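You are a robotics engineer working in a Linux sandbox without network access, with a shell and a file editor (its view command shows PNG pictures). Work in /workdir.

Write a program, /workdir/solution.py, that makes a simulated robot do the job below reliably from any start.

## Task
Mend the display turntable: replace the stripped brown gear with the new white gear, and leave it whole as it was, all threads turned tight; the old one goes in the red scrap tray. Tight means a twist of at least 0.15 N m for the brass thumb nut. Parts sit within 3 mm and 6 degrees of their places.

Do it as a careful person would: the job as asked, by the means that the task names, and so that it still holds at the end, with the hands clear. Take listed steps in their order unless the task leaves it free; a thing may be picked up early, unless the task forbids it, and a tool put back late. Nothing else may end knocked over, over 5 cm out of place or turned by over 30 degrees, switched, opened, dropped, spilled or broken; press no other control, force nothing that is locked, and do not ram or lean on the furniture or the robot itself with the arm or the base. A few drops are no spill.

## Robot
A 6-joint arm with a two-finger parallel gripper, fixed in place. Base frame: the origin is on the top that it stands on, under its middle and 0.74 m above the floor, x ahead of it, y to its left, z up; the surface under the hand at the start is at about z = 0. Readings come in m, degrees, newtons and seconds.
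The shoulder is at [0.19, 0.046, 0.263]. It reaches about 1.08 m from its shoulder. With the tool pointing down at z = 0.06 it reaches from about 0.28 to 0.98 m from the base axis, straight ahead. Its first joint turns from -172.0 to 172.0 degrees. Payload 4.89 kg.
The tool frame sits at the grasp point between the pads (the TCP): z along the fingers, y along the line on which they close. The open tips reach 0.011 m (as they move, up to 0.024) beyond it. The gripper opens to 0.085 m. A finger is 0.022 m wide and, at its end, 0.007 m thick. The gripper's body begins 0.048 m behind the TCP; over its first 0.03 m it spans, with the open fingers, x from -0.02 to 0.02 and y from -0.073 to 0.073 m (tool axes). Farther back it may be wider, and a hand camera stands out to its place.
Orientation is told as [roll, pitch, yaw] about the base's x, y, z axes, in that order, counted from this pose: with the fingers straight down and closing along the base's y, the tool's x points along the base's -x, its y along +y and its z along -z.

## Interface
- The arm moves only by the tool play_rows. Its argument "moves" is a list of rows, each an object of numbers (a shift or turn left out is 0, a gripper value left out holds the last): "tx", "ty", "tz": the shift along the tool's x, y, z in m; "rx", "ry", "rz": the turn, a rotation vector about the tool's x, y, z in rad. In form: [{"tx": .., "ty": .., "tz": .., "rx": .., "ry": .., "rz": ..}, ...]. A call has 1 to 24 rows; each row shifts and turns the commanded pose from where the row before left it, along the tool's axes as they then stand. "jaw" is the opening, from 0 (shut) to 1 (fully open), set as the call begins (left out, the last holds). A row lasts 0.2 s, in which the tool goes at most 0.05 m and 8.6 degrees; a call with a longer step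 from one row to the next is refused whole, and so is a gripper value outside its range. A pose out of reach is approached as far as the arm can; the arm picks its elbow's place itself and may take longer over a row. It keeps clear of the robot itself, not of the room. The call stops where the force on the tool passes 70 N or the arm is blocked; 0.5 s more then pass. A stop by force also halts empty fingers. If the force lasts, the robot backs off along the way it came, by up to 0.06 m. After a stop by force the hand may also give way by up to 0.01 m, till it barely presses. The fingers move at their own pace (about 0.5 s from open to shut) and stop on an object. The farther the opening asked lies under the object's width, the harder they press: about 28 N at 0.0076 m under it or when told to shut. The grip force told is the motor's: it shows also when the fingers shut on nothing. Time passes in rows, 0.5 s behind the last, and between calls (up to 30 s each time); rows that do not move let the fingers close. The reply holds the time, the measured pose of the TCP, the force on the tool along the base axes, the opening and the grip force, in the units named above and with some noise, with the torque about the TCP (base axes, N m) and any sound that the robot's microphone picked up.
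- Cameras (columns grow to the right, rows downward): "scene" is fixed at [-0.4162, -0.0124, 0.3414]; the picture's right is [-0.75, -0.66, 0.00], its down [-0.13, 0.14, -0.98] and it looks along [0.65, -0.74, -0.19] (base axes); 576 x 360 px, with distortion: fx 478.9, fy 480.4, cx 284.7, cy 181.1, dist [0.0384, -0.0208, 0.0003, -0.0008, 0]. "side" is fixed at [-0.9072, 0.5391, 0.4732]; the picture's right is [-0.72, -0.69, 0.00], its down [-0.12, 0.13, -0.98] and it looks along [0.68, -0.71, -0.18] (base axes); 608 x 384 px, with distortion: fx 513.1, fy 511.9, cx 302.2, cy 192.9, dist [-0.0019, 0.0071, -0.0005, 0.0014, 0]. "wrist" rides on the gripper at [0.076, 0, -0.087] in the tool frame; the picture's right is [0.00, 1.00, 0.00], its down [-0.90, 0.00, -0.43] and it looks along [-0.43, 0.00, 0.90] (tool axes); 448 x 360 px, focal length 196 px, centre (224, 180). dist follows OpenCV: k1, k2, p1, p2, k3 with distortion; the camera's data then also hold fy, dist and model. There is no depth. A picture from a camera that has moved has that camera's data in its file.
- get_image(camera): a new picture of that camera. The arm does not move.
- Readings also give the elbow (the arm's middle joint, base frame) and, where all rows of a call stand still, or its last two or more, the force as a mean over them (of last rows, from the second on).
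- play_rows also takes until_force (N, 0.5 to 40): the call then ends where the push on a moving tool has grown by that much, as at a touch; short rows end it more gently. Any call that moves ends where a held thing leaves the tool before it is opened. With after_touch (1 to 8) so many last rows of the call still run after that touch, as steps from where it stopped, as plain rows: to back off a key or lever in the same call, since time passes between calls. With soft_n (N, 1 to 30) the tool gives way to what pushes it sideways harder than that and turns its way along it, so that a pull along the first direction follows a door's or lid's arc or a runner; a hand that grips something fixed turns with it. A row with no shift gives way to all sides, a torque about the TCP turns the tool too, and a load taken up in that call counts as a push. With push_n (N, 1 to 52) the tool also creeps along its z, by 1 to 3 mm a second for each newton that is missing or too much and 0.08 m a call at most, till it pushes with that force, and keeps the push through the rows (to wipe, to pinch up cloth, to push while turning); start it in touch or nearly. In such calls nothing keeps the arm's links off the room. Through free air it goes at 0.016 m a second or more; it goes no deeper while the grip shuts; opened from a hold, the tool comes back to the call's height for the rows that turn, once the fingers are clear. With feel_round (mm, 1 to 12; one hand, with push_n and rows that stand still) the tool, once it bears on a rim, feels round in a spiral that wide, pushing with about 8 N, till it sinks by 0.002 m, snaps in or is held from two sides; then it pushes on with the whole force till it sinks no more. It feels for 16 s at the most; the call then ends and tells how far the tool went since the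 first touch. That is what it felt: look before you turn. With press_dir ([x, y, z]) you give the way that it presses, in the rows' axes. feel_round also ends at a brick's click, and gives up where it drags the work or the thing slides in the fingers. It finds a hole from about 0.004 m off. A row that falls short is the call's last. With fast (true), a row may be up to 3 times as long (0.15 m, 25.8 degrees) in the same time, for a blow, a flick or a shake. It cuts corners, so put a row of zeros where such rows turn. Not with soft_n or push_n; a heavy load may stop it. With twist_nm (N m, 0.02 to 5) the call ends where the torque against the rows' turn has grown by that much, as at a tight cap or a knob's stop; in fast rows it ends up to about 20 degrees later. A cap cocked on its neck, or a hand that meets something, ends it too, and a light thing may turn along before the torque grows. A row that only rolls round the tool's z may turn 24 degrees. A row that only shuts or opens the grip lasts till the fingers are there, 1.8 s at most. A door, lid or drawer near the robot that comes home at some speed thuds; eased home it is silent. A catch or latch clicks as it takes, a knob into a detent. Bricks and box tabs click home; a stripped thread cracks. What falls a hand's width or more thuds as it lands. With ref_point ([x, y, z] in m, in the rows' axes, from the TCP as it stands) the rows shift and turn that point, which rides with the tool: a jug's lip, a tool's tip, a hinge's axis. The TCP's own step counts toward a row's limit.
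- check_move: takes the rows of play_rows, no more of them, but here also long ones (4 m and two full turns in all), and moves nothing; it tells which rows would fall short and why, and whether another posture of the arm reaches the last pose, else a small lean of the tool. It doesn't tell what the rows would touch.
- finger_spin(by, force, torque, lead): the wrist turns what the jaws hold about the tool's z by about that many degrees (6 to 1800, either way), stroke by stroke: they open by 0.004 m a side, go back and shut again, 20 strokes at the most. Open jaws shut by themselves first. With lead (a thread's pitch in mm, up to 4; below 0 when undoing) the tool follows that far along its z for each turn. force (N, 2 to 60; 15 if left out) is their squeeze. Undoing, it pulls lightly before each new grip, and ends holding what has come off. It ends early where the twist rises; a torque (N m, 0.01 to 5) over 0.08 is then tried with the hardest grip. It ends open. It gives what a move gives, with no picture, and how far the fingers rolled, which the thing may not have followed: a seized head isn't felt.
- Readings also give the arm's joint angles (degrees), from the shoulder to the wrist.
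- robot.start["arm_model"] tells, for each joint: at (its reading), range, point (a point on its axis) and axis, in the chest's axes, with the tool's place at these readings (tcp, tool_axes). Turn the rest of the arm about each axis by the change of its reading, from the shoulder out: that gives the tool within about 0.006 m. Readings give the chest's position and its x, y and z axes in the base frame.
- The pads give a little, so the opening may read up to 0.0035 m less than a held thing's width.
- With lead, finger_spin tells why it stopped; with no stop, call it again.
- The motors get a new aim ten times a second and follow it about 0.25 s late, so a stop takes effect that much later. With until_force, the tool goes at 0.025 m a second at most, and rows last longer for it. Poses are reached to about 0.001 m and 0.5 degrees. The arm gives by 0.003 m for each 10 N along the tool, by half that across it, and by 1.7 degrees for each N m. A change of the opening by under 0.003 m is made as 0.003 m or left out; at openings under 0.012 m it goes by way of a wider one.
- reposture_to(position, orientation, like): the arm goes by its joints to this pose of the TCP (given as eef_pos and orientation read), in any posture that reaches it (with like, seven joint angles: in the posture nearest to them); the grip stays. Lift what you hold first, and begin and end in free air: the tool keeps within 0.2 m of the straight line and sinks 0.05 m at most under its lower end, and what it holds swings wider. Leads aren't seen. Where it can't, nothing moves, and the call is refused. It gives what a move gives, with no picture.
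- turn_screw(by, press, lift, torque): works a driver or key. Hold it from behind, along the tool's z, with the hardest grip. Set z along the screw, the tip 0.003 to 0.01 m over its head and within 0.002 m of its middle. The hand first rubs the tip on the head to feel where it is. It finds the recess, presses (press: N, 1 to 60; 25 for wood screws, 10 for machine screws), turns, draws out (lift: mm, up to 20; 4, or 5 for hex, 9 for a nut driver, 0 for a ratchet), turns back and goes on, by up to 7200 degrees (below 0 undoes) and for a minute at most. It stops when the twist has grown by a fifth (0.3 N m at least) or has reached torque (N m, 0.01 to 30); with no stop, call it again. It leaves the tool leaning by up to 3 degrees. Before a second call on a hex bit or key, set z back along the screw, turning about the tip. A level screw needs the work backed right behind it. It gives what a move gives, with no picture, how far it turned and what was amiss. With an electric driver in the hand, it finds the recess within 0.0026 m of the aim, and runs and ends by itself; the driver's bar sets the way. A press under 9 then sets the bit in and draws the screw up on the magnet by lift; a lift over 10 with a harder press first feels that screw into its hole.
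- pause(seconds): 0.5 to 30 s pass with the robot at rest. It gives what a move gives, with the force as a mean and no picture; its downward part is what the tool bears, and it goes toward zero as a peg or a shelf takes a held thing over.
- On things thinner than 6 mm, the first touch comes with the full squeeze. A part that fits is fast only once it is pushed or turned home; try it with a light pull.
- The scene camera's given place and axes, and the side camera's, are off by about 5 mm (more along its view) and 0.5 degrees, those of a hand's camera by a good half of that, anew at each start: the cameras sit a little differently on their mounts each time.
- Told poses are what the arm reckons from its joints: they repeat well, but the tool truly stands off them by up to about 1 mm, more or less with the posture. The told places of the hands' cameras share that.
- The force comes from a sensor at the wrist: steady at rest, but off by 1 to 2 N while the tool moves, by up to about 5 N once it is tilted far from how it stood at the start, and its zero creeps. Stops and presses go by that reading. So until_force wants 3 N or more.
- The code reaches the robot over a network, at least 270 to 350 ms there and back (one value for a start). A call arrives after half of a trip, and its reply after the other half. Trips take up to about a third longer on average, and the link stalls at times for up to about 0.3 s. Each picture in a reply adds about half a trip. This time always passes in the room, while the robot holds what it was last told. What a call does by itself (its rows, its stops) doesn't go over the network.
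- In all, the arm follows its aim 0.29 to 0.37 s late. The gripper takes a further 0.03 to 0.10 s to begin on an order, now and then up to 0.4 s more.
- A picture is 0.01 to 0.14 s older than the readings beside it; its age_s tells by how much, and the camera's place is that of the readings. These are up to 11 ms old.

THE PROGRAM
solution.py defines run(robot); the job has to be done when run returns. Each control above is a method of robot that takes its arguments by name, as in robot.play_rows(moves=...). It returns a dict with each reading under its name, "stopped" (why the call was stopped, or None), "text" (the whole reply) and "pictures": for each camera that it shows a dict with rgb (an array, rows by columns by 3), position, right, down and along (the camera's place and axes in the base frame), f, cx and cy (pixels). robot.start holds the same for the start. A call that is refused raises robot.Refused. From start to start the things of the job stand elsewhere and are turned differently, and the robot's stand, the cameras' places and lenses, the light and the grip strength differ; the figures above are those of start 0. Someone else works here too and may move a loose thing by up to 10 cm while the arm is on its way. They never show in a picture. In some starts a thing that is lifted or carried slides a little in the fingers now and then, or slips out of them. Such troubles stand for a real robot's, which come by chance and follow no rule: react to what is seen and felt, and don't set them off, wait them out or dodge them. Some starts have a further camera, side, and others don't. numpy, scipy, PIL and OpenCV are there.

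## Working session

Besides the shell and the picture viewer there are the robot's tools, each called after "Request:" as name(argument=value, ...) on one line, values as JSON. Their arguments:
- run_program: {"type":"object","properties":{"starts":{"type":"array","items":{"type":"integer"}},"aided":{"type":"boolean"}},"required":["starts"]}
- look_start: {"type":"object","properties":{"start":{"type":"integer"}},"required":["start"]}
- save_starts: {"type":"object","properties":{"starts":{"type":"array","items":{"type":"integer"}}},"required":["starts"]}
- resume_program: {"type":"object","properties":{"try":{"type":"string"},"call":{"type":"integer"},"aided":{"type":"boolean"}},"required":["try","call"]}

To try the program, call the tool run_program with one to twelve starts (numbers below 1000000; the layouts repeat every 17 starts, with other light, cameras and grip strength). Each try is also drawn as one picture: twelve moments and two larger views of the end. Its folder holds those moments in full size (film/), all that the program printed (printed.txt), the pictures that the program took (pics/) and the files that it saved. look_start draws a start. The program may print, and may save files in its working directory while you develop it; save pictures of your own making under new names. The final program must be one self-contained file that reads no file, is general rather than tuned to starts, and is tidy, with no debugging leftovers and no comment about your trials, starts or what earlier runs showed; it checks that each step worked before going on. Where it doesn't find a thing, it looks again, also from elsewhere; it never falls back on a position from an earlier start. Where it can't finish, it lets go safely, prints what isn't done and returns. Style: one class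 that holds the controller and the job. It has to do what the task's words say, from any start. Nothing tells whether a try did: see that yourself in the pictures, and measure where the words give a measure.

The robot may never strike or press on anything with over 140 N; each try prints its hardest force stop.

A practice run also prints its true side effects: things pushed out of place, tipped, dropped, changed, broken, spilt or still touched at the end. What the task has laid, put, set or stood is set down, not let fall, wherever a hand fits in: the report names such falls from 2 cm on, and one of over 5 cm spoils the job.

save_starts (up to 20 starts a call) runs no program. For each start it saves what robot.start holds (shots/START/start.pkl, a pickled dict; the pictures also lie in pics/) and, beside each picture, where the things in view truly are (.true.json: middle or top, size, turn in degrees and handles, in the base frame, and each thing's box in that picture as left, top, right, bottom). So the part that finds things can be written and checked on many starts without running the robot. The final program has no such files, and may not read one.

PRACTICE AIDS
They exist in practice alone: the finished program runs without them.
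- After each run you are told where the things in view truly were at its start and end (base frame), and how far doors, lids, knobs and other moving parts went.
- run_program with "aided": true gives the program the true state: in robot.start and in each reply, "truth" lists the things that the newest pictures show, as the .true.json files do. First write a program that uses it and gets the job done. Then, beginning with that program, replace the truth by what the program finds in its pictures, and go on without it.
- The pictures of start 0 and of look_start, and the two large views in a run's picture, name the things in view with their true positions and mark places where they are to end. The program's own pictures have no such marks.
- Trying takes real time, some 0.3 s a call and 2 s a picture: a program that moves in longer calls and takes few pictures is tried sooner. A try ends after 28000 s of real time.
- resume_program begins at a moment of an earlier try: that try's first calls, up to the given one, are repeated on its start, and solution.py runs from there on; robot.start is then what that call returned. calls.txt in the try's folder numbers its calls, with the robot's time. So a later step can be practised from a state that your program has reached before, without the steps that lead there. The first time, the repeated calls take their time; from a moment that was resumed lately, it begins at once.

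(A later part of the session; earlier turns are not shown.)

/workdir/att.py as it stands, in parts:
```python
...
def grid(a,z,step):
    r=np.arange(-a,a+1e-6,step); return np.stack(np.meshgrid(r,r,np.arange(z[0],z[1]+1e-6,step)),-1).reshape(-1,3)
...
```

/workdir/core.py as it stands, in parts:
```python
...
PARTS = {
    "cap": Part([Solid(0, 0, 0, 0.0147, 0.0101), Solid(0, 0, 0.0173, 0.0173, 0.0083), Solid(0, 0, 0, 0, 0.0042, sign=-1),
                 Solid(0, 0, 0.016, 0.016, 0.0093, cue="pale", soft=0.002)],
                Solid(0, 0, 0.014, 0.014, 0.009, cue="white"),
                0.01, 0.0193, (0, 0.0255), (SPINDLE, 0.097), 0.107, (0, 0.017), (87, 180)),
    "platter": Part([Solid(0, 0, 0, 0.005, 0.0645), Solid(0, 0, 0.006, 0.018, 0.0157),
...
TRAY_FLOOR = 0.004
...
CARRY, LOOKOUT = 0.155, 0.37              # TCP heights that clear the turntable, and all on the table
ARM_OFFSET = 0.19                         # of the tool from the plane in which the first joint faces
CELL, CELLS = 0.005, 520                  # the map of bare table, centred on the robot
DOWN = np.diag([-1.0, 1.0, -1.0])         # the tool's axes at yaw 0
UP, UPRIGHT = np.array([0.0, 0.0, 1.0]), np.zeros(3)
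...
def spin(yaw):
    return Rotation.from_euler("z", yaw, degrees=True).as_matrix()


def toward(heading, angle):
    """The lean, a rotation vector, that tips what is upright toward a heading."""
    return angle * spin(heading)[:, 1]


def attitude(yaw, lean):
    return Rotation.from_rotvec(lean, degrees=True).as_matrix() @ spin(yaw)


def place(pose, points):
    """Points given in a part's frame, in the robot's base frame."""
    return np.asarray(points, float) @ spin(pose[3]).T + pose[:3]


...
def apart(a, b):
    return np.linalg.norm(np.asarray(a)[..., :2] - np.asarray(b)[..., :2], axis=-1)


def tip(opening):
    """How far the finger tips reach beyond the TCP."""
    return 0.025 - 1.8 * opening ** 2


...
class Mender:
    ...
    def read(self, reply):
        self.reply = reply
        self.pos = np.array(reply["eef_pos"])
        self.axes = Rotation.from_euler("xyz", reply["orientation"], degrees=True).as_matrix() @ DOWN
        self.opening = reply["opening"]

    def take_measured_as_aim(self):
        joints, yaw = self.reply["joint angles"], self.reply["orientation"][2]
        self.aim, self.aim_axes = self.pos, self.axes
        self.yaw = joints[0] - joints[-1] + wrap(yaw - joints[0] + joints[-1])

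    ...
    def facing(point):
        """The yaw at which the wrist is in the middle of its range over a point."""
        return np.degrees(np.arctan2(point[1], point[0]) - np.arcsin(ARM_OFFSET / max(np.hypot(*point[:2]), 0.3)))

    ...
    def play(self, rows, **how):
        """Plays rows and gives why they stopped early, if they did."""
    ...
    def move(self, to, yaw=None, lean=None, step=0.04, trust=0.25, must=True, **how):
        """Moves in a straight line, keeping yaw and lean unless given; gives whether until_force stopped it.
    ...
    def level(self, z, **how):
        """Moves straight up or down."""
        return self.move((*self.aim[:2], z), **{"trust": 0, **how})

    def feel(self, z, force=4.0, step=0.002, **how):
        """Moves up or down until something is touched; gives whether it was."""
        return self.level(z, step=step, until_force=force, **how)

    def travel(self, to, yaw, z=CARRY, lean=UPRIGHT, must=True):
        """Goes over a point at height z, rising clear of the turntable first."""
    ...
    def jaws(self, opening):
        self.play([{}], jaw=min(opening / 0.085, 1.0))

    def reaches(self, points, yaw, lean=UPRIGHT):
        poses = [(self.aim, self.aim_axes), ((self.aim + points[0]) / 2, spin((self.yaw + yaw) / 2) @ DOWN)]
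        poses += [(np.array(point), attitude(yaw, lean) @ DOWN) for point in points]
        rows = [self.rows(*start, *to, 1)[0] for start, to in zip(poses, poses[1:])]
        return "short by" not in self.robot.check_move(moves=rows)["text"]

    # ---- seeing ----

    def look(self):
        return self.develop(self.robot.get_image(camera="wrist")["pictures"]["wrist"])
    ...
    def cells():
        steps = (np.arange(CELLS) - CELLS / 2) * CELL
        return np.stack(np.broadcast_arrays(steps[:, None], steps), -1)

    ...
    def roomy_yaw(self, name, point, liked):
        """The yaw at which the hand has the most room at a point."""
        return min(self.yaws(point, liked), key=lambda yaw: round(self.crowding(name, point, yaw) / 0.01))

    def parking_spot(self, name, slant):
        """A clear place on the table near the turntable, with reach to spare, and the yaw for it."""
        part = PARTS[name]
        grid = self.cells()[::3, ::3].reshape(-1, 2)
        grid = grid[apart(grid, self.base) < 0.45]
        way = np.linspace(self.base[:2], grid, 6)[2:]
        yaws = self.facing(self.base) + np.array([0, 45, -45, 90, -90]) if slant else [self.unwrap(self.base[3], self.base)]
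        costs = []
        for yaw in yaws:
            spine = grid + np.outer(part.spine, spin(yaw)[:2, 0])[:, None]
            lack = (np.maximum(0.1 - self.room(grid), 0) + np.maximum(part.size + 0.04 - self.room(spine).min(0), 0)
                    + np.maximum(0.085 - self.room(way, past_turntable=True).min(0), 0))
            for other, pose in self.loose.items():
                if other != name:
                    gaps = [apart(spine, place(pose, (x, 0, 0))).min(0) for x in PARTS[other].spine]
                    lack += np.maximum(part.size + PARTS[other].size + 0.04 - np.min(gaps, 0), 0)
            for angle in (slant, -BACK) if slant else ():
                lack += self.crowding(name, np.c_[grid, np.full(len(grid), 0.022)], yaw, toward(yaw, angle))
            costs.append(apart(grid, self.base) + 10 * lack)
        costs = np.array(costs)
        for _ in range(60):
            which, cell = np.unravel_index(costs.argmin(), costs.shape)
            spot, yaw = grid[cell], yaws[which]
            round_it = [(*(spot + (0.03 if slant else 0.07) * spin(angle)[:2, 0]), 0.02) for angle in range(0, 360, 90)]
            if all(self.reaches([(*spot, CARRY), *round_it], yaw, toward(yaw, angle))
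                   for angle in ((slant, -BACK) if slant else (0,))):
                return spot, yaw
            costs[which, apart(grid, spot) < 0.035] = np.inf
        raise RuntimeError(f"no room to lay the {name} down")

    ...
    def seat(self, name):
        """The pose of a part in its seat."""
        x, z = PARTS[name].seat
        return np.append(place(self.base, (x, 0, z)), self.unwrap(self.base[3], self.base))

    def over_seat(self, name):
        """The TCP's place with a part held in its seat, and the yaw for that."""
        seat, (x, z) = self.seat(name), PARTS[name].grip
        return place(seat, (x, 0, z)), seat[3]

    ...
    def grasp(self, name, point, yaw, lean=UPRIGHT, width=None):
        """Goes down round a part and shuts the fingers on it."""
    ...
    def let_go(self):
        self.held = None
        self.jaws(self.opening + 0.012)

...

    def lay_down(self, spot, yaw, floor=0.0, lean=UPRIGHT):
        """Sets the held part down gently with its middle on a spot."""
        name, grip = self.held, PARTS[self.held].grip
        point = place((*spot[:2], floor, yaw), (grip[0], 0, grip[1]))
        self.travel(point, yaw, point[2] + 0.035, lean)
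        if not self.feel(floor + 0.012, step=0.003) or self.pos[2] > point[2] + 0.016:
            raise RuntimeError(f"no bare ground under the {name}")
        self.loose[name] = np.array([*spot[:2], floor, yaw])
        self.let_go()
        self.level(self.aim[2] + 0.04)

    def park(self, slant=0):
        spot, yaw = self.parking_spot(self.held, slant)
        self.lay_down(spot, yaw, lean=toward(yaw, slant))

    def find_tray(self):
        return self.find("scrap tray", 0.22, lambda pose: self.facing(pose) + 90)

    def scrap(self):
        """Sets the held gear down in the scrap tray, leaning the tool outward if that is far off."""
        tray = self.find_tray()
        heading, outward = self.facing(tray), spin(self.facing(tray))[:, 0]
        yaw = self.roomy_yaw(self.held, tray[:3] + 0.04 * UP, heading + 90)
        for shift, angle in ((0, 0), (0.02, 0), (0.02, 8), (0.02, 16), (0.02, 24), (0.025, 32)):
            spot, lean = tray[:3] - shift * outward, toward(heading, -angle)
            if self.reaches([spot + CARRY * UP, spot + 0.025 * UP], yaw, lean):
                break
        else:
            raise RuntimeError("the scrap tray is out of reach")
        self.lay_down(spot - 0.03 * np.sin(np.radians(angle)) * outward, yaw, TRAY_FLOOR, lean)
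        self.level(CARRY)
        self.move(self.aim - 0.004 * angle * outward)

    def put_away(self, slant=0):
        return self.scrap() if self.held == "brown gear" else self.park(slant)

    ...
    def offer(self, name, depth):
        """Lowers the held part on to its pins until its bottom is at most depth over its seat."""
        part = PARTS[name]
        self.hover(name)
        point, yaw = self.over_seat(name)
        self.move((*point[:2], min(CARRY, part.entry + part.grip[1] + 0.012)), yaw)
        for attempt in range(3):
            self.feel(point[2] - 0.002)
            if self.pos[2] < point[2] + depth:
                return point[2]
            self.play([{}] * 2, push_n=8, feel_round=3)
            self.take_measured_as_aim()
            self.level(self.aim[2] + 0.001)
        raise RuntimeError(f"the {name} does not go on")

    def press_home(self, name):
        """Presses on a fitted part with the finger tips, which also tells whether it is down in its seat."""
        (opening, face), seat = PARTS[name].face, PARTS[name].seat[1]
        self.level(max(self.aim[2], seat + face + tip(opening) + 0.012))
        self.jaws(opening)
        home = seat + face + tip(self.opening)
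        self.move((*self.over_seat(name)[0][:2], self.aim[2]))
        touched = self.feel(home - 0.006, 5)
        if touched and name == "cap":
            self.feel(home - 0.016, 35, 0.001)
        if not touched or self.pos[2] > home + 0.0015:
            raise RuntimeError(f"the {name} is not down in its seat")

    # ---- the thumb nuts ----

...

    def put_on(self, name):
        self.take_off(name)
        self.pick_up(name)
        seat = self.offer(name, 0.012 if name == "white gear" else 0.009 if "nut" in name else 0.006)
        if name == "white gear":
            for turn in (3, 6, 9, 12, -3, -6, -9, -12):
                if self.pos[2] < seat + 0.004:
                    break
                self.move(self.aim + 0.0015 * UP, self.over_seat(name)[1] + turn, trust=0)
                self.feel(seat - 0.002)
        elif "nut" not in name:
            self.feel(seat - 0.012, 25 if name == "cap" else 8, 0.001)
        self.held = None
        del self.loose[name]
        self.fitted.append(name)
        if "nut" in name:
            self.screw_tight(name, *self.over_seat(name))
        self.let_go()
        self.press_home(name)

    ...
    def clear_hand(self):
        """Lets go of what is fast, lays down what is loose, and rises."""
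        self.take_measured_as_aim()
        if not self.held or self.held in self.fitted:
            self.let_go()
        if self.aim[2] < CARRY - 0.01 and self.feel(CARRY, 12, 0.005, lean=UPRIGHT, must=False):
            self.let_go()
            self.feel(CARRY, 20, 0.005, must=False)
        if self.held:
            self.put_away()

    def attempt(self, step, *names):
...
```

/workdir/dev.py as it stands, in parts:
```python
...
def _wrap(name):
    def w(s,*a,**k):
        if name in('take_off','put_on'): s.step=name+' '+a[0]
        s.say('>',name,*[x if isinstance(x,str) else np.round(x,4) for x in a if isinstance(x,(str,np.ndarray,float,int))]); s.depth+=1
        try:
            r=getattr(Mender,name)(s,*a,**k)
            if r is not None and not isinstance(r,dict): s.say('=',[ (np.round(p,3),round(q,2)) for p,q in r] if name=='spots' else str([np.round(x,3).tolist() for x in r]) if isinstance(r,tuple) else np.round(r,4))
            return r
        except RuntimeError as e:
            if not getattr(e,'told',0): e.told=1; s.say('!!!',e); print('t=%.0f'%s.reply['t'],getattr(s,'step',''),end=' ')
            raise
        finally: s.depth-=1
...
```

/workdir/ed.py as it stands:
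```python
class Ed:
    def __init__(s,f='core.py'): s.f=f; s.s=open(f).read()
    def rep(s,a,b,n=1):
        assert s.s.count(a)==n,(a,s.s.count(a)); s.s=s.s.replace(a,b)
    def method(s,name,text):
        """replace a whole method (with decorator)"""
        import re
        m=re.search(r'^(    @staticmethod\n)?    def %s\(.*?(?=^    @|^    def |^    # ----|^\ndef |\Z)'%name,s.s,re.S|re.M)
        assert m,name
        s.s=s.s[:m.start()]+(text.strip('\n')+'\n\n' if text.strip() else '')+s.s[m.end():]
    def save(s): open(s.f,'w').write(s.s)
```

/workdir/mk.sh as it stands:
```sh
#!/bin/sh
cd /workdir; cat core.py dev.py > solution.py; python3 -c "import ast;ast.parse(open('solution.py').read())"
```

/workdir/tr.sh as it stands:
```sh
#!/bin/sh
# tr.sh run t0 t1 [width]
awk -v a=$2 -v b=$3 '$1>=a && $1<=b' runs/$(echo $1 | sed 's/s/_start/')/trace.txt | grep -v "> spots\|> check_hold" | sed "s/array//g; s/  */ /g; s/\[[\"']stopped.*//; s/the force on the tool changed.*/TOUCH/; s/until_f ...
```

View /workdir/tmp/m.png

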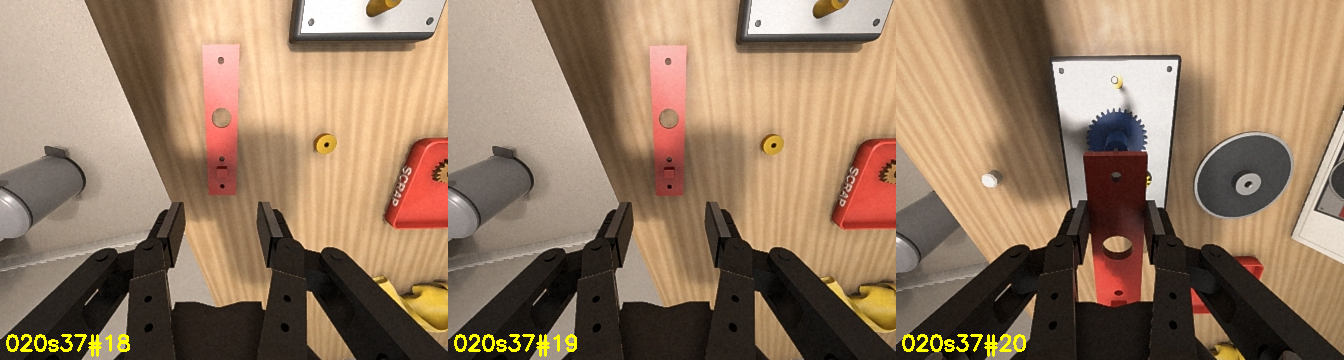

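```bash
cd /workdir && python3 - <<'EOF'
from ed import Ed
e=Ed()
e.method('reaches','''
    def reaches(self, points, yaw, lean=UPRIGHT):
        """Whether the tool can be moved to the points, one after the other."""
        poses = [(self.aim, self.aim_axes)] + [(np.array(point), attitude(yaw, lean) @ DOWN) for point in points]
        if abs(yaw - self.yaw) > 120:
            poses.insert(1, ((self.aim + points[0]) / 2, spin((self.yaw + yaw) / 2) @ DOWN))
        rows = [self.rows(*start, *to, 1)[0] for start, to in zip(poses, poses[1:])]
        return "short by" not in self.robot.check_move(moves=rows)["text"]
''')
e.method('lay_down','''
    def lay_down(self, spot, yaw, lean, floor=0.0):
        """Sets the held part down gently with its middle on a spot."""
        name, grip = self.held, PARTS[self.held].grip
        point = place((*spot[:2], floor, yaw), (grip[0], 0, grip[1]))
        self.move(point + 0.035 * UP, yaw, lean)
        if not self.feel(floor + 0.012, step=0.003) or self.pos[2] > point[2] + 0.016:
            self.bare[apart(self.cells(), spot) < 0.03] = 0
            raise RuntimeError(f"no bare ground under the {name}")
        self.loose[name] = np.array([*spot[:2], floor, yaw])
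        self.let_go()
        self.level(self.aim[2] + 0.04, must=False)
''')
e.method('park','''
    def park(self, slant=0):
        spot, yaw = self.parking_spot(self.held, slant)
        self.travel(spot, yaw, lean=toward(yaw, slant))
        self.lay_down(spot, yaw, self.lean)
''')
e.method('scrap','''
    def scrap(self):
        """Sets the held gear down in the scrap tray; a far tray is come at from its near side, with a lean if need be."""
        tray = self.find_tray()[:3]
        heading = self.facing(tray)
        yaw, outward = self.roomy_yaw(self.held, tray + 0.04 * UP, heading + 90), spin(heading)[:, 0]
        before = tray + CARRY * UP - max(np.linalg.norm(tray) - EASY_REACH, 0) * outward
        self.travel(before, yaw)
        for shift, angle in ((0, 0), (0.015, 0), *[(0.022, angle) for angle in range(0, 36, 7)]):
            spot, lean = tray - (shift + 0.03 * np.sin(np.radians(angle))) * outward, toward(heading, -angle)
            if self.reaches([spot + 0.09 * UP, spot + 0.025 * UP], yaw, lean):
                self.lay_down(spot, yaw, lean, TRAY_FLOOR)
                self.move(before, lean=UPRIGHT)
                return
        raise RuntimeError("the scrap tray is out of reach")
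''')
e.rep("ARM_OFFSET =","EASY_REACH = 0.86                         # from the base axis\nARM_OFFSET =")
e.rep("costs.append(apart(grid, self.base) + 10 * lack)","costs.append(apart(grid, self.base) + 10 * lack + 3 * np.maximum(np.hypot(*grid.T) + 0.05 - EASY_REACH, 0))")
e.rep('''        self.move((*point[:2], min(CARRY, part.entry + part.grip[1] + 0.012)), yaw)
        for attempt in range(3):
''','''        self.move((*point[:2], CARRY), yaw)
        if self.feel(min(CARRY - 0.005, part.entry + part.grip[1] + 0.012), 6, 0.005):
            raise RuntimeError(f"the {name} met something over its pins")
        for _ in range(3):
''')
e.rep('''            raise RuntimeError(f"the {name} is not down in its seat")
''','''            raise RuntimeError(f"the {name} is not down in its seat")
        self.level(CARRY)
''')
e.rep('''        if self.held:
            self.put_away()
''','''        if self.held:
            self.park()
''')
e.save()
s=open('dev.py').read().replace("def put_on","def put_on").replace("        if name in('take_off','put_on'): s.step=name+' '+a[0]","        if name in('take_off','put_on') and s.depth==0: s.step=name+' '+a[0]"); open('dev.py','w').write(s)
EOF
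./mk.sh; cp core.py tmp/core_021.py; grep -n "def put_away" -A3 core.py
```

```text
893:    def put_away(self, slant=0):
894-        return self.scrap() if self.held == "brown gear" else self.park(slant)
895-
896-    def grips(self, name, foot, axes):
```

Request:
run_program(starts=[36,40,41,43,44,45])

```text
start 36: the program ran to its end; ended at 1296 s after 597 calls; force stops 0; side effects: none; picture: runs/021_start36/film.png
truly, at the start (base frame, m): turntable base middle [0.294, -0.689, 0.054], turned -49.0 degrees; large blue gear middle [0.283, -0.677, 0.053], turned -49.0 degrees; new white gear middle [0.303, -0.389, 0.014], turned -37.0 degrees; red gear bridge middle [0.294, -0.689, 0.061], turned -49.0 degrees; turntable platter middle [0.283, -0.677, 0.087], turned -49.0 degrees; brass thumb nut middle [0.245, -0.634, 0.066], turned -49.0 degrees; brass thumb nut middle [0.342, -0.745, 0.066], turned -49.0 degrees; white spindle cap middle [0.283, -0.677, 0.106], turned -49.0 degrees; stripped brown gear middle [0.318, -0.714, 0.039], turned -49.0 degrees; red scrap tray top [0.343, -0.909, 0.004], turned -100.0 degrees; blue spares tray middle [0.331, -0.381, 0.006], turned -122.0 degrees; turntable leaflet middle [0.535, -0.661, 0.133], turned -90.0 degrees; blue t-shirt middle [0.287, -0.092, 0.046], its own corners (two of the hem, then the upper outer ends) [[0.293, -0.065, 0.046], [0.195, -0.104, 0.001], [0.272, -0.066, 0.001], [0.353, -0.207, 0.001]], the middle of its top edge [0.277, -0.123, 0.008], 12% lying open
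truly, at the end (base frame, m): turntable base middle [0.286, -0.683, 0.054], turned -48.0 degrees; large blue gear middle [0.276, -0.671, 0.053], turned -48.0 degrees; new white gear middle [0.309, -0.709, 0.039], turned -31.0 degrees; red gear bridge middle [0.286, -0.682, 0.061], turned -48.0 degrees; turntable platter middle [0.276, -0.671, 0.087], turned -48.0 degrees; brass thumb nut middle [0.336, -0.738, 0.066], turned -59.0 degrees; brass thumb nut middle [0.237, -0.628, 0.066], turned -62.0 degrees; white spindle cap middle [0.426, -0.685, 0.01], turned -88.0 degrees; stripped brown gear middle [0.338, -0.884, 0.014], turned 9.0 degrees; red scrap tray top [0.343, -0.909, 0.004], turned -100.0 degrees; turntable leaflet middle [0.535, -0.661, 0.133], turned -90.0 degrees; red scrap tray middle [0.343, -0.909, 0.011], turned -100.0 degrees; blue spares tray middle [0.331, -0.381, 0.006], turned -122.0 degrees
The far nut bears a twist of 0.27 N m.
The near nut bears a twist of 0.25 N m.
t=1248 put_on cap Trouble: the arm did not get to [ 0.28  -0.674  0.123]: out of reach.
t=1266 put_on cap Trouble: the arm did not get to [ 0.28  -0.675  0.138]: out of reach.
t=1269 put_on cap Trouble: the arm did not get to [ 0.28  -0.675  0.155]: out of reach.
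t=1279 put_on cap Trouble: the fingers missed the cap.
t=1290 put_on cap Trouble: the fingers missed the cap.
Not done: put the cap on; see that the brown gear is in the scrap tray.
finished t=1295

start 40: the program ran to its end; ended at 1347 s after 568 calls; force stops 0; side effects: none; picture: runs/021_start40/film.png
truly, at the start (base frame, m): turntable base middle [0.245, -0.533, 0.054], turned -117.0 degrees; large blue gear middle [0.252, -0.519, 0.053], turned -117.0 degrees; new white gear middle [0.296, -0.178, 0.014], turned -167.0 degrees; red gear bridge middle [0.245, -0.533, 0.061], turned -117.0 degrees; turntable platter middle [0.252, -0.519, 0.087], turned -117.0 degrees; brass thumb nut middle [0.279, -0.468, 0.066], turned -117.0 degrees; brass thumb nut middle [0.211, -0.599, 0.066], turned -117.0 degrees; white spindle cap middle [0.252, -0.519, 0.106], turned -117.0 degrees; stripped brown gear middle [0.231, -0.565, 0.039], turned -117.0 degrees; red scrap tray top [0.293, -0.746, 0.004], turned -89.0 degrees
truly, at the end (base frame, m): turntable base middle [0.247, -0.532, 0.054], turned -117.0 degrees; large blue gear middle [0.254, -0.518, 0.053], turned -117.0 degrees; new white gear middle [0.231, -0.563, 0.039], turned -136.0 degrees; red gear bridge middle [0.248, -0.531, 0.061], turned -117.0 degrees; turntable platter middle [0.254, -0.518, 0.087], turned -118.0 degrees; brass thumb nut middle [0.28, -0.466, 0.066], turned -152.0 degrees; brass thumb nut middle [0.214, -0.598, 0.066], turned -128.0 degrees; white spindle cap middle [0.254, -0.518, 0.107], turned -117.0 degrees; stripped brown gear middle [0.295, -0.745, 0.014], turned -7.0 degrees; red scrap tray top [0.293, -0.746, 0.004], turned -89.0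 degrees; red scrap tray middle [0.293, -0.746, 0.011], turned -89.0 degrees; turntable leaflet middle [0.533, -0.53, 0.133], turned -81.0 degrees; yellow duster middle [0.243, -1.026, 0.016], its own corners [[0.289, -0.993, 0.001], [0.353, -1.079, 0.001], [0.149, -0.986, 0.005], [0.131, -0.953, 0.011]], 24% lying open
The far nut bears a twist of 0.24 N m.
The near nut bears a twist of 0.22 N m.
The turntable is mended.
finished t=1347

start 41: the program ran to its end; ended at 1384 s after 626 calls; force stops 0; side effects: none; picture: runs/021_start41/film.png
truly, at the start (base frame, m): turntable base middle [0.193, -0.59, 0.054], turned -68.0 degrees; large blue gear middle [0.187, -0.575, 0.053], turned -68.0 degrees; new white gear middle [0.339, -0.389, 0.014], turned 113.0 degrees; red gear bridge middle [0.193, -0.59, 0.061], turned -68.0 degrees; turntable platter middle [0.187, -0.575, 0.087], turned -68.0 degrees; brass thumb nut middle [0.165, -0.521, 0.066], turned -68.0 degrees; brass thumb nut middle [0.22, -0.658, 0.066], turned -68.0 degrees; white spindle cap middle [0.187, -0.575, 0.106], turned -68.0 degrees; stripped brown gear middle [0.207, -0.621, 0.039], turned -68.0 degrees; red scrap tray top [0.355, -0.934, 0.004], turned -127.0 degrees; blue t-shirt middle [0.287, -0.092, 0.046], its own corners (two of the hem, then the upper outer ends) [[0.293, -0.065, 0.046], [0.195, -0.104, 0.001], [0.272, -0.066, 0.001], [0.353, -0.207, 0.001]], the middle of its top edge [0.277, -0.123, 0.008], 12% lying open; blue spares tray middle [0.328, -0.371, 0.006], turned -52.0 degrees
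truly, at the end (base frame, m): turntable base middle [0.192, -0.587, 0.054], turned -68.0 degrees; large blue gear middle [0.186, -0.572, 0.053], turned -68.0 degrees; new white gear middle [0.204, -0.619, 0.039], turned 130.0 degrees; red gear bridge middle [0.192, -0.586, 0.061], turned -68.0 degrees; turntable platter middle [0.186, -0.572, 0.087], turned -68.0 degrees; brass thumb nut middle [0.164, -0.518, 0.066], turned -68.0 degrees; brass thumb nut middle [0.219, -0.655, 0.066], turned -93.0 degrees; white spindle cap middle [0.186, -0.572, 0.106], turned -68.0 degrees; stripped brown gear middle [0.352, -0.908, 0.014], turned -36.0 degrees; red scrap tray top [0.355, -0.934, 0.004], turned -127.0 degrees; red scrap tray middle [0.355, -0.934, 0.011], turned -127.0 degrees; turntable leaflet middle [0.535, -0.607, 0.133], turned -91.0 degrees; yellow duster middle [0.243, -1.176, 0.016], its own corners [[0.289, -1.143, 0.001], [0.353, -1.229, 0.001], [0.149, -1.136, 0.005], [0.131, -1.103, 0.011]], 24% lying open
t=522 take_off far nut Trouble: the far nut slipped out of the fingers.
[far nut q0.14 z0 tilt0 true[]] t=638 put_on white gear Trouble: the fingers missed the white gear.
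[white gear q0.40 z2 tilt0 true[]] [white gear q0.26 z0 tilt0 true[]] The far nut bears a twist of 0.24 N m.
The near nut bears a twist of 0.23 N m.
The turntable is mended.
finished t=1384

start 43: the program ran to its end; ended at 1318 s after 594 calls; force stops 0; side effects: none; picture: runs/021_start43/film.png
truly, at the start (base frame, m): turntable base middle [0.257, -0.559, 0.054], turned -76.0 degrees; large blue gear middle [0.253, -0.543, 0.053], turned -76.0 degrees; new white gear middle [0.302, -0.275, 0.014], turned -86.0 degrees; red gear bridge middle [0.257, -0.559, 0.061], turned -76.0 degrees; turntable platter middle [0.253, -0.543, 0.087], turned -76.0 degrees; brass thumb nut middle [0.239, -0.487, 0.066], turned -76.0 degrees; brass thumb nut middle [0.274, -0.631, 0.066], turned -76.0 degrees; white spindle cap middle [0.253, -0.543, 0.106], turned -76.0 degrees; stripped brown gear middle [0.266, -0.592, 0.039], turned -76.0 degrees; red scrap tray top [0.318, -0.791, 0.004], turned -98.0 degrees; blue spares tray middle [0.302, -0.275, 0.006], turned -86.0 degrees; turntable leaflet middle [0.537, -0.522, 0.133], turned -100.0 degrees
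truly, at the end (base frame, m): turntable base middle [0.255, -0.555, 0.054], turned -76.0 degrees; large blue gear middle [0.251, -0.54, 0.053], turned -75.0 degrees; new white gear middle [0.263, -0.589, 0.039], turned -159.0 degrees; red gear bridge middle [0.255, -0.555, 0.061], turned -77.0 degrees; turntable platter middle [0.251, -0.54, 0.087], turned -76.0 degrees; brass thumb nut middle [0.237, -0.484, 0.066], turned -102.0 degrees; brass thumb nut middle [0.273, -0.627, 0.066], turned -94.0 degrees; white spindle cap middle [0.251, -0.54, 0.106], turned -76.0 degrees; stripped brown gear middle [0.319, -0.789, 0.014], turned -6.0 degrees; red scrap tray top [0.318, -0.791, 0.004], turned -98.0 degrees; red scrap tray middle [0.318, -0.791, 0.011], turned -98.0 degrees; turntable leaflet middle [0.537, -0.522, 0.133], turned -100.0 degrees; yellow duster middle [0.243, -1.026, 0.016], its own corners [[0.288, -0.993, 0.001], [0.353, -1.08, 0.001], [0.149, -0.986, 0.005], [0.131, -0.953, 0.011]], 24% lying open
t=663 put_on bridge Trouble: the bridge slipped out of the fingers.
[bridge q0.15 z1 tilt0 true[]] The far nut bears a twist of 0.25 N m.
The near nut bears a twist of 0.25 N m.
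The turntable is mended.
finished t=1318

start 44: the program ran to its end; ended at 1284 s after 558 calls; force stops 0; side effects: none; picture: runs/021_start44/film.png
truly, at the start (base frame, m): turntable base middle [0.15, -0.575, 0.054], turned -69.0 degrees; large blue gear middle [0.144, -0.56, 0.053], turned -69.0 degrees; new white gear middle [0.295, -0.365, 0.014], turned 95.0 degrees; red gear bridge middle [0.15, -0.575, 0.061], turned -69.0 degrees; turntable platter middle [0.144, -0.56, 0.087], turned -69.0 degrees; brass thumb nut middle [0.123, -0.506, 0.066], turned -69.0 degrees; brass thumb nut middle [0.177, -0.644, 0.066], turned -69.0 degrees; white spindle cap middle [0.144, -0.56, 0.106], turned -69.0 degrees; stripped brown gear middle [0.164, -0.607, 0.039], turned -69.0 degrees; red scrap tray top [0.337, -0.857, 0.004], turned -118.0 degrees
truly, at the end (base frame, m): turntable base middle [0.149, -0.573, 0.054], turned -69.0 degrees; large blue gear middle [0.144, -0.559, 0.053], turned -68.0 degrees; new white gear middle [0.162, -0.605, 0.039], turned -112.0 degrees; red gear bridge middle [0.149, -0.573, 0.061], turned -69.0 degrees; turntable platter middle [0.143, -0.559, 0.087], turned -69.0 degrees; brass thumb nut middle [0.122, -0.504, 0.066], turned -94.0 degrees; brass thumb nut middle [0.176, -0.642, 0.066], turned -91.0 degrees; white spindle cap middle [0.143, -0.558, 0.106], turned -106.0 degrees; stripped brown gear middle [0.338, -0.857, 0.014], turned -96.0 degrees; red scrap tray top [0.337, -0.857, 0.004], turned -118.0 degrees; red scrap tray middle [0.337, -0.857, 0.011], turned -118.0 degrees; turntable leaflet middle [0.557, -0.596, 0.133], turned -86.0 degrees; yellow duster middle [0.243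, -1.176, 0.016], its own corners [[0.288, -1.143, 0.001], [0.353, -1.23, 0.001], [0.149, -1.136, 0.005], [0.131, -1.103, 0.011]], 24% lying open
The far nut bears a twist of 0.22 N m.
The near nut bears a twist of 0.24 N m.
The turntable is mended.
finished t=1284

start 45: the program ran to its end; ended at 1338 s after 580 calls; force stops 0; side effects: none; picture: runs/021_start45/film.png
truly, at the start (base frame, m): turntable base middle [0.308, -0.476, 0.054], turned -82.0 degrees; large blue gear middle [0.306, -0.46, 0.053], turned -82.0 degrees; new white gear middle [0.301, -0.21, 0.014], turned -56.0 degrees; red gear bridge middle [0.308, -0.476, 0.061], turned -82.0 degrees; turntable platter middle [0.306, -0.46, 0.087], turned -82.0 degrees; brass thumb nut middle [0.297, -0.403, 0.066], turned -82.0 degrees; brass thumb nut middle [0.319, -0.549, 0.066], turned -82.0 degrees; white spindle cap middle [0.306, -0.46, 0.106], turned -82.0 degrees; stripped brown gear middle [0.315, -0.51, 0.039], turned -82.0 degrees; red scrap tray top [0.278, -0.752, 0.004], turned -105.0 degrees; blue t-shirt middle [0.287, 0.058, 0.046], its own corners (two of the hem, then the upper outer ends) [[0.293, 0.085, 0.046], [0.195, 0.046, 0.001], [0.272, 0.084, 0.001], [0.353, -0.057, 0.001]], the middle of its top edge [0.277, 0.027, 0.008], 12% lying open; blue spares tray middle [0.3, -0.188, 0.006], turned -113.0 degrees
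truly, at the end (base frame, m): turntable base middle [0.307, -0.475, 0.054], turned -82.0 degrees; large blue gear middle [0.305, -0.459, 0.053], turned -82.0 degrees; new white gear middle [0.312, -0.509, 0.039], turned -165.0 degrees; red gear bridge middle [0.306, -0.474, 0.061], turned -82.0 degrees; turntable platter middle [0.304, -0.459, 0.087], turned -81.0 degrees; brass thumb nut middle [0.297, -0.402, 0.066], turned -96.0 degrees; brass thumb nut middle [0.317, -0.548, 0.066], turned -93.0 degrees; white spindle cap middle [0.305, -0.459, 0.106], turned -82.0 degrees; stripped brown gear middle [0.277, -0.751, 0.014], turned -8.0 degrees; red scrap tray top [0.278, -0.752, 0.004], turned -105.0 degrees; red scrap tray middle [0.278, -0.752, 0.011], turned -105.0 degrees; yellow duster middle [0.243, -1.026, 0.016], its own corners [[0.289, -0.993, 0.001], [0.353, -1.079, 0.001], [0.149, -0.986, 0.005], [0.131, -0.953, 0.011]], 24% lying open; turntable leaflet middle [0.526, -0.456, 0.133], turned -88.0 degrees
The far nut bears a twist of 0.23 N m.
The near nut bears a twist of 0.26 N m.
The turntable is mended.
finished t=1338
```

```bash
cd /workdir; ./tr.sh 021s36 1212 1282 175 | grep -v "recognise\|= \[((\|look #" | head -60
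```

```text
 1213.1 . 1 {} 0.1934 -0.8338 0.1557 | 0.1 0.1 -49.3 F 0.1 0.1 -0.8 Mz 0.02 op 0.0312 
 1214.4 . 2 {} 0.1934 -0.8345 0.0999 | 0.0 0.1 -48.8 F 0.2 0.0 -0.6 Mz 0.03 op 0.0312 
 1214.4 fit 4 [ 154.5 -789.5 0. 0. ] d [-0.8 0.4 0. 0. ] q 1.00 
 1214.4 fit 4 [ 154.5 -789.5 0. -49.1] d [ 0.2 -0.3 0. 0. ] q 1.00 
 1214.4 fit 4 [ 368.7 -754.5 0. 0. ] d [ 0.5 -2.1 0. 0. ] q 0.41 
 1214.4 fit 4 [ 312.3 -795.1 0. 0. ] d [-3.4 -2.2 0. 0. ] q 0.37 
 1214.4 fit 4 [ 300.5 -676. 0. 0. ] d [2.7 2.9 0. 0. ] q 0.58 
 1214.4 fit 4 [ 374.4 -706.1 0. 0. ] d [0.2 5.8 0. 0. ] q 0.00 
 1214.4 = [ 0.1545 -0.7895 0. -49.1404]
 1214.4 > grasp cap [ 0.1545 -0.7895 0.0255] -48.9811
 1216.2 . 2 {jaw: 0.368} 0.1543 -0.7891 0.0996 | 0.0 -0.1 -48.8 F 0.4 -0.4 -0.3 Mz 0.03 op 0.0312 
 1219.3 . 11 {uf: 8} 0.1543 -0.7898 0.0459 | 0.0 0.1 -48.8 F 0.1 0.2 -0.6 Mz 0.03 op 0.0312 
 1221.4 . 6 {uf: 5} 0.1539 -0.7896 0.026 | 0.0 0.1 -48.8 F -0.2 0.1 -0.4 Mz 0.05 op 0.0312 
 1222.7 . 1 {jaw: 0.0} 0.1539 -0.7896 0.0262 | 0.0 0.1 -49.3 F -0.1 0.1 -0.2 Mz 0.04 op 0.0192 
 1224.4 . 4 {} 0.1543 -0.789 0.1556 | 0.0 0.1 -49.3 F 0.1 0.0 -0.7 Mz 0.02 op 0.0192 
 1224.4 > offer cap 0.006
 1224.4 > hover cap
 1226.2 . 5 {} 0.2815 -0.6742 0.1558 | -0.1 0.1 -49.3 F -0.1 -0.5 -0.4 Mz 0.03 op 0.0192 
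 1226.2 fit 37 [ 290.7 -686.4 0. 310.8] d [-0.4 -0.1 0. -0.2] q 0.80 
 1227.9 . 1 {} 0.281 -0.6745 0.1558 | 0.0 0.1 -49.3 F -0.3 -0.8 -0.8 Mz 0.02 op 0.0192 
 1229.4 . 3 {uf: 6} 0.2805 -0.6742 0.1446 | 0.0 0.1 -49.3 F -0.2 0.2 -0.5 Mz 0.02 op 0.0192 
 1232.9 . 13 {uf: 4.0} 0.2806 -0.6743 0.1246 | 0.0 0.1 -49.3 F 0.4 0.0 -0.4 Mz 0.02 op 0.0192 stopped in row 13: TOUCH
 1232.9 = 0.1225
 1236.5 . 15 {uf: 25} 0.2808 -0.6745 0.1242 | -0.1 -0.1 -49.3 F -0.2 0.5 0.9 Mz 0.03 op 0.0192 stopped in row 14: TOUCH
 1237.8 . 1 {jaw: 0.367} 0.2808 -0.6745 0.1241 | -0.1 -0.1 -49.3 F 0.2 -0.2 -0.7 Mz 0.03 op 0.0312 
 1237.8 > press_home cap
 1238.9 . 1 {} 0.2799 -0.6738 0.1502 | -0.1 -0.1 -49.3 F 0.0 0.2 -0.7 Mz 0.03 op 0.0312 
 1240.4 . 1 {jaw: 0.0} 0.2799 -0.6738 0.1502 | -0.1 -0.1 -49.3 F 0.1 0.1 -1.0 Mz 0.02 op 0.0 
 1241.5 . 1 {} 0.2799 -0.6738 0.1502 | -0.1 -0.1 -49.3 F -0.1 0.0 -0.7 Mz 0.03 op 0.0 
 1243.9 . 9 {uf: 5} 0.2799 -0.6737 0.1389 | -0.1 -0.1 -49.3 F 0.4 -0.4 -0.3 Mz 0.03 op 0.0 stopped in row 8: TOUCH
 1248.0 . 16 {uf: 35} 0.2798 -0.674 0.1373 | -0.1 -0.1 -49.2 F -1.5 10.9 31.4 Mz 0.03 op 0.0 [heard: snap]
 1248.0 !!! the arm did not get to [ 0.28 -0.674 0.123]: out of reach
 1248.0 > clear_hand
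 1250.2 . 1 {jaw: 0.141} 0.2798 -0.6739 0.1378 | 0.0 -0.1 -49.3 F 1.0 0.7 0.4 Mz 0.03 op 0.012 
 1251.5 . 4 {uf: 12} 0.2796 -0.6739 0.1377 | 0.0 -0.1 -49.3 F -0.2 0.8 0.9 Mz 0.04 op 0.012 stopped in row 2: TOUCH
 1252.8 . 1 {jaw: 0.282} 0.2797 -0.6739 0.1377 | 0.0 -0.1 -49.3 F 0.6 0.1 -0.6 Mz 0.04 op 0.024 
 1254.4 . 4 {uf: 20} 0.2801 -0.6741 0.1545 | -0.1 -0.1 -49.3 F 0.5 0.1 -1.1 Mz 0.02 op 0.024 
 1254.4 > put_on cap
 1254.4 > take_off cap
 1254.4 > hover cap
 1255.5 . 1 {} 0.2808 -0.6749 0.1544 | 0.0 -0.1 -49.3 F 0.4 0.0 -1.0 Mz 0.01 op 0.024 
 1255.5 fit 41 [ 290.6 -686.7 0. 310.9] d [-0.1 -0.3 0. 0.1] q 0.98 
 1255.5 > grasp cap [ 0.2801 -0.6746 0.1225] -49.1314
 1257.7 . 1 {jaw: 0.368} 0.2807 -0.6749 0.1544 | 0.0 -0.1 -49.3 F 0.2 0.4 -0.7 Mz 0.0 op 0.0308 
 1259.2 . 3 {uf: 8} 0.2801 -0.6743 0.1421 | 0.0 -0.1 -49.3 F 0.4 0.2 -0.2 Mz 0.04 op 0.0308 
 1261.1 . 5 {uf: 5} 0.2802 -0.6747 0.1222 | -0.1 -0.1 -49.3 F 0.3 0.4 -0.5 Mz 0.02 op 0.0308 
 1262.4 . 1 {jaw: 0.0} 0.2808 -0.6742 0.1222 | 0.1 0.0 -48.8 F 1.9 3.0 0.3 Mz 0.03 op 0.0192 
 1264.2 . 6 {uf: 15} 0.2791 -0.6736 0.1221 | -0.1 0.1 -48.8 F -3.6 5.9 -0.9 Mz 0.04 op 0.0192 stopped in row 5: TOUCH
 1266.2 . 6 {uf: 20} 0.2798 -0.6756 0.1455 | -0.2 -0.3 -48.8 F 0.2 0.2 -0.5 Mz 0.02 op 0.0192 [heard: pop]
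 1266.2 !!! the arm did not get to [ 0.28 -0.675 0.138]: out of reach
 1266.2 > clear_hand
 1267.5 . 1 {jaw: 0.367} 0.2804 -0.6744 0.139 | -0.1 -0.2 -48.8 F 0.2 -0.2 -0.6 Mz 0.03 op 0.0312 
 1267.5 > put_on cap
 1267.5 > take_off cap
 1267.5 > hover cap
 1268.6 . 1 {} 0.2812 -0.6738 0.1486 | 0.2 0.3 -49.2 F 0.5 -0.4 -0.4 Mz 0.01 op 0.0312 
 1268.6 !!! the arm did not get to [ 0.28 -0.675 0.155]: out of reach
 1268.6 > clear_hand
 1269.9 . 1 {jaw: 0.508} 0.2807 -0.6741 0.1485 | 0.3 0.4 -49.2 F 0.4 -0.1 -0.7 Mz 0.02 op 0.0432 
 1269.9 > put_on cap
```

```bash
cd /workdir && python3 - <<'EOF'
from ed import Ed
e=Ed()
e.rep('''            name = self.held
            if name not in self.fitted:
                self.loose[name] = self.in_hand()
            self.held = None
''','''            name = self.held
            self.astray(name, self.in_hand())
''')
e.rep('''    def in_hand(self):''','''    def astray(self, name, pose):
        """Notes that a part is neither held nor known to be in its seat, and where it last was."""
        self.held, self.loose[name] = None, pose
        self.fitted = [other for other in self.fitted if other != name]

    def in_hand(self):''')
e.rep('''        if stopped or np.linalg.norm(self.pos - to) > 0.006:
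            self.take_measured_as_aim()
''','''        if not stopped and np.linalg.norm(self.pos - to) > 0.006:
            self.play([{}] * 2)   # lets a swing die down
            if np.linalg.norm(self.reply["wrist_force"]) > 9 and "out of reach" not in outcome:
                stopped = "it met something"
                self.play(self.rows(to, goal_axes, self.pos, goal_axes, 3))
        if stopped or np.linalg.norm(self.pos - to) > 0.006:
            self.take_measured_as_aim()
''')
e.rep('''        self.aim, self.aim_axes, self.yaw = to, goal_axes, yaw
''','''        self.aim, self.aim_axes, self.yaw, outcome = to, goal_axes, yaw, self.reply["text"]
''')
e.rep('''            if self.reply["stopped"]:
                break
''','''            if self.reply["stopped"] or "out of reach" in self.reply["text"]:
                break
''')
e.method('press_home','''
    def press_home(self, name, firmly):
        """Presses on a fitted part with the finger tips, which also tells whether it is down in its seat."""
        (opening, face), seat = PARTS[name].face, PARTS[name].seat[1]
        self.level(max(self.aim[2], seat + face + tip(opening) + 0.012))
        self.jaws(opening)
        home = seat + face + tip(self.opening)
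        self.move((*self.over_seat(name)[0][:2], self.aim[2]))
        touched = self.feel(home - 0.006, 5)
        if touched and firmly:
            self.feel(home - 0.03, 40, 0.0015)
        if not touched or self.pos[2] > home + 0.0015:
            raise RuntimeError(f"the {name} is not down in its seat")
        self.level(CARRY)
''')
e.rep('''        self.grasp(name, point, yaw)
        if "nut" in name:
''','''        try:
            self.grasp(name, point, yaw)
        except RuntimeError:
            self.astray(name, self.seat(name))
            raise
        if "nut" in name:
''')
e.rep('''            self.feel(seat - 0.012, 25 if name == "cap" else 8, 0.001)
        self.held = None
''','''            self.feel(seat - 0.02, 25 if name == "cap" else 8, 0.001)
        firmly = name == "cap" and "snap" not in self.reply["text"]
        self.held = None
''')
e.rep("        self.press_home(name)\n","        self.press_home(name, firmly)\n")
e.rep('''        self.take_measured_as_aim()
        if not self.held or''','''        if not self.held or''')
e.save()
EOF
grep -n "def move" -A34 core.py; grep -h "out of reach" runs/02*/trace.txt | grep -v '!!!' | sed 's/.*op [0-9.]* //' | cut -c1-60 | sed 's/[0-9]\+/N/g' | sort | uniq -c | sort -rn | head
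```

```text
244:    def move(self, to, yaw=None, lean=None, step=0.04, trust=0.25, must=True, **how):
245-        """Moves in a straight line, keeping yaw and lean unless given; gives whether until_force stopped it.
246-
247-        Rows start from the commanded pose, which is tracked and drawn toward the measured one by trust.
248-        """
249-        to, yaw = np.array(to, float), self.yaw if yaw is None else yaw
250-        lean = self.lean if lean is None else lean
251-        if abs(yaw - self.yaw) > 120:
252-            self.move((self.aim + to) / 2, (self.yaw + yaw) / 2, UPRIGHT, step, trust, must, **how)
253-        start, goal_axes, self.lean = self.aim, attitude(yaw, lean) @ DOWN, lean
254-        angle = np.degrees(Rotation.from_matrix(self.aim_axes.T @ goal_axes).magnitude())
255-        count = int(max(np.linalg.norm(to - start) / step, angle / 8)) + 1
256-        stopped = self.play(self.rows(start, self.aim_axes, to, goal_axes, count), **how)
257-        self.aim, self.aim_axes, self.yaw, outcome = to, goal_axes, yaw, self.reply["text"]
258-        if stopped and "as much as was asked" in stopped:
259-            self.aim = start + (to - start) * ((self.pos - start) @ (to - start)) / ((to - start) @ (to - start))
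260-            return True
261-        if not stopped and np.linalg.norm(self.pos - to) > 0.006:
262-            self.play([{}] * 2)   # lets a swing die down
263-            if np.linalg.norm(self.reply["wrist_force"]) > 9 and "out of reach" not in outcome:
264-                stopped = "it met something"
265-                self.play(self.rows(to, goal_axes, self.pos, goal_axes, 3))
266-        if stopped or np.linalg.norm(self.pos - to) > 0.006:
267-            self.take_measured_as_aim()
268-            if must or stopped and "reach" not in stopped:
269-                raise RuntimeError(f"the arm did not get to {to.round(3)}: {stopped or 'out of reach'}")
270-        else:
271-            error = Rotation.from_matrix(goal_axes.T @ self.axes).as_rotvec()
272-            self.aim = to + trust * (self.pos - to)
273-            self.aim_axes = goal_axes @ Rotation.from_rotvec(trust * error).as_matrix()
274-        return False
275-
276-    def level(self, z, **how):
277-        """Moves straight up or down."""
278-        return self.move((*self.aim[:2], z), **{"trust": 0, **how})
     65  ['out of reach, approached as far as the arm can: row N (ro
      8  ["out of reach, approached as far as the arm can: row N (ro
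      7  ['out of reach, approached as far as the arm can: row N (r
      1  ["out of reach, approached as far as the arm can: row N (r
```

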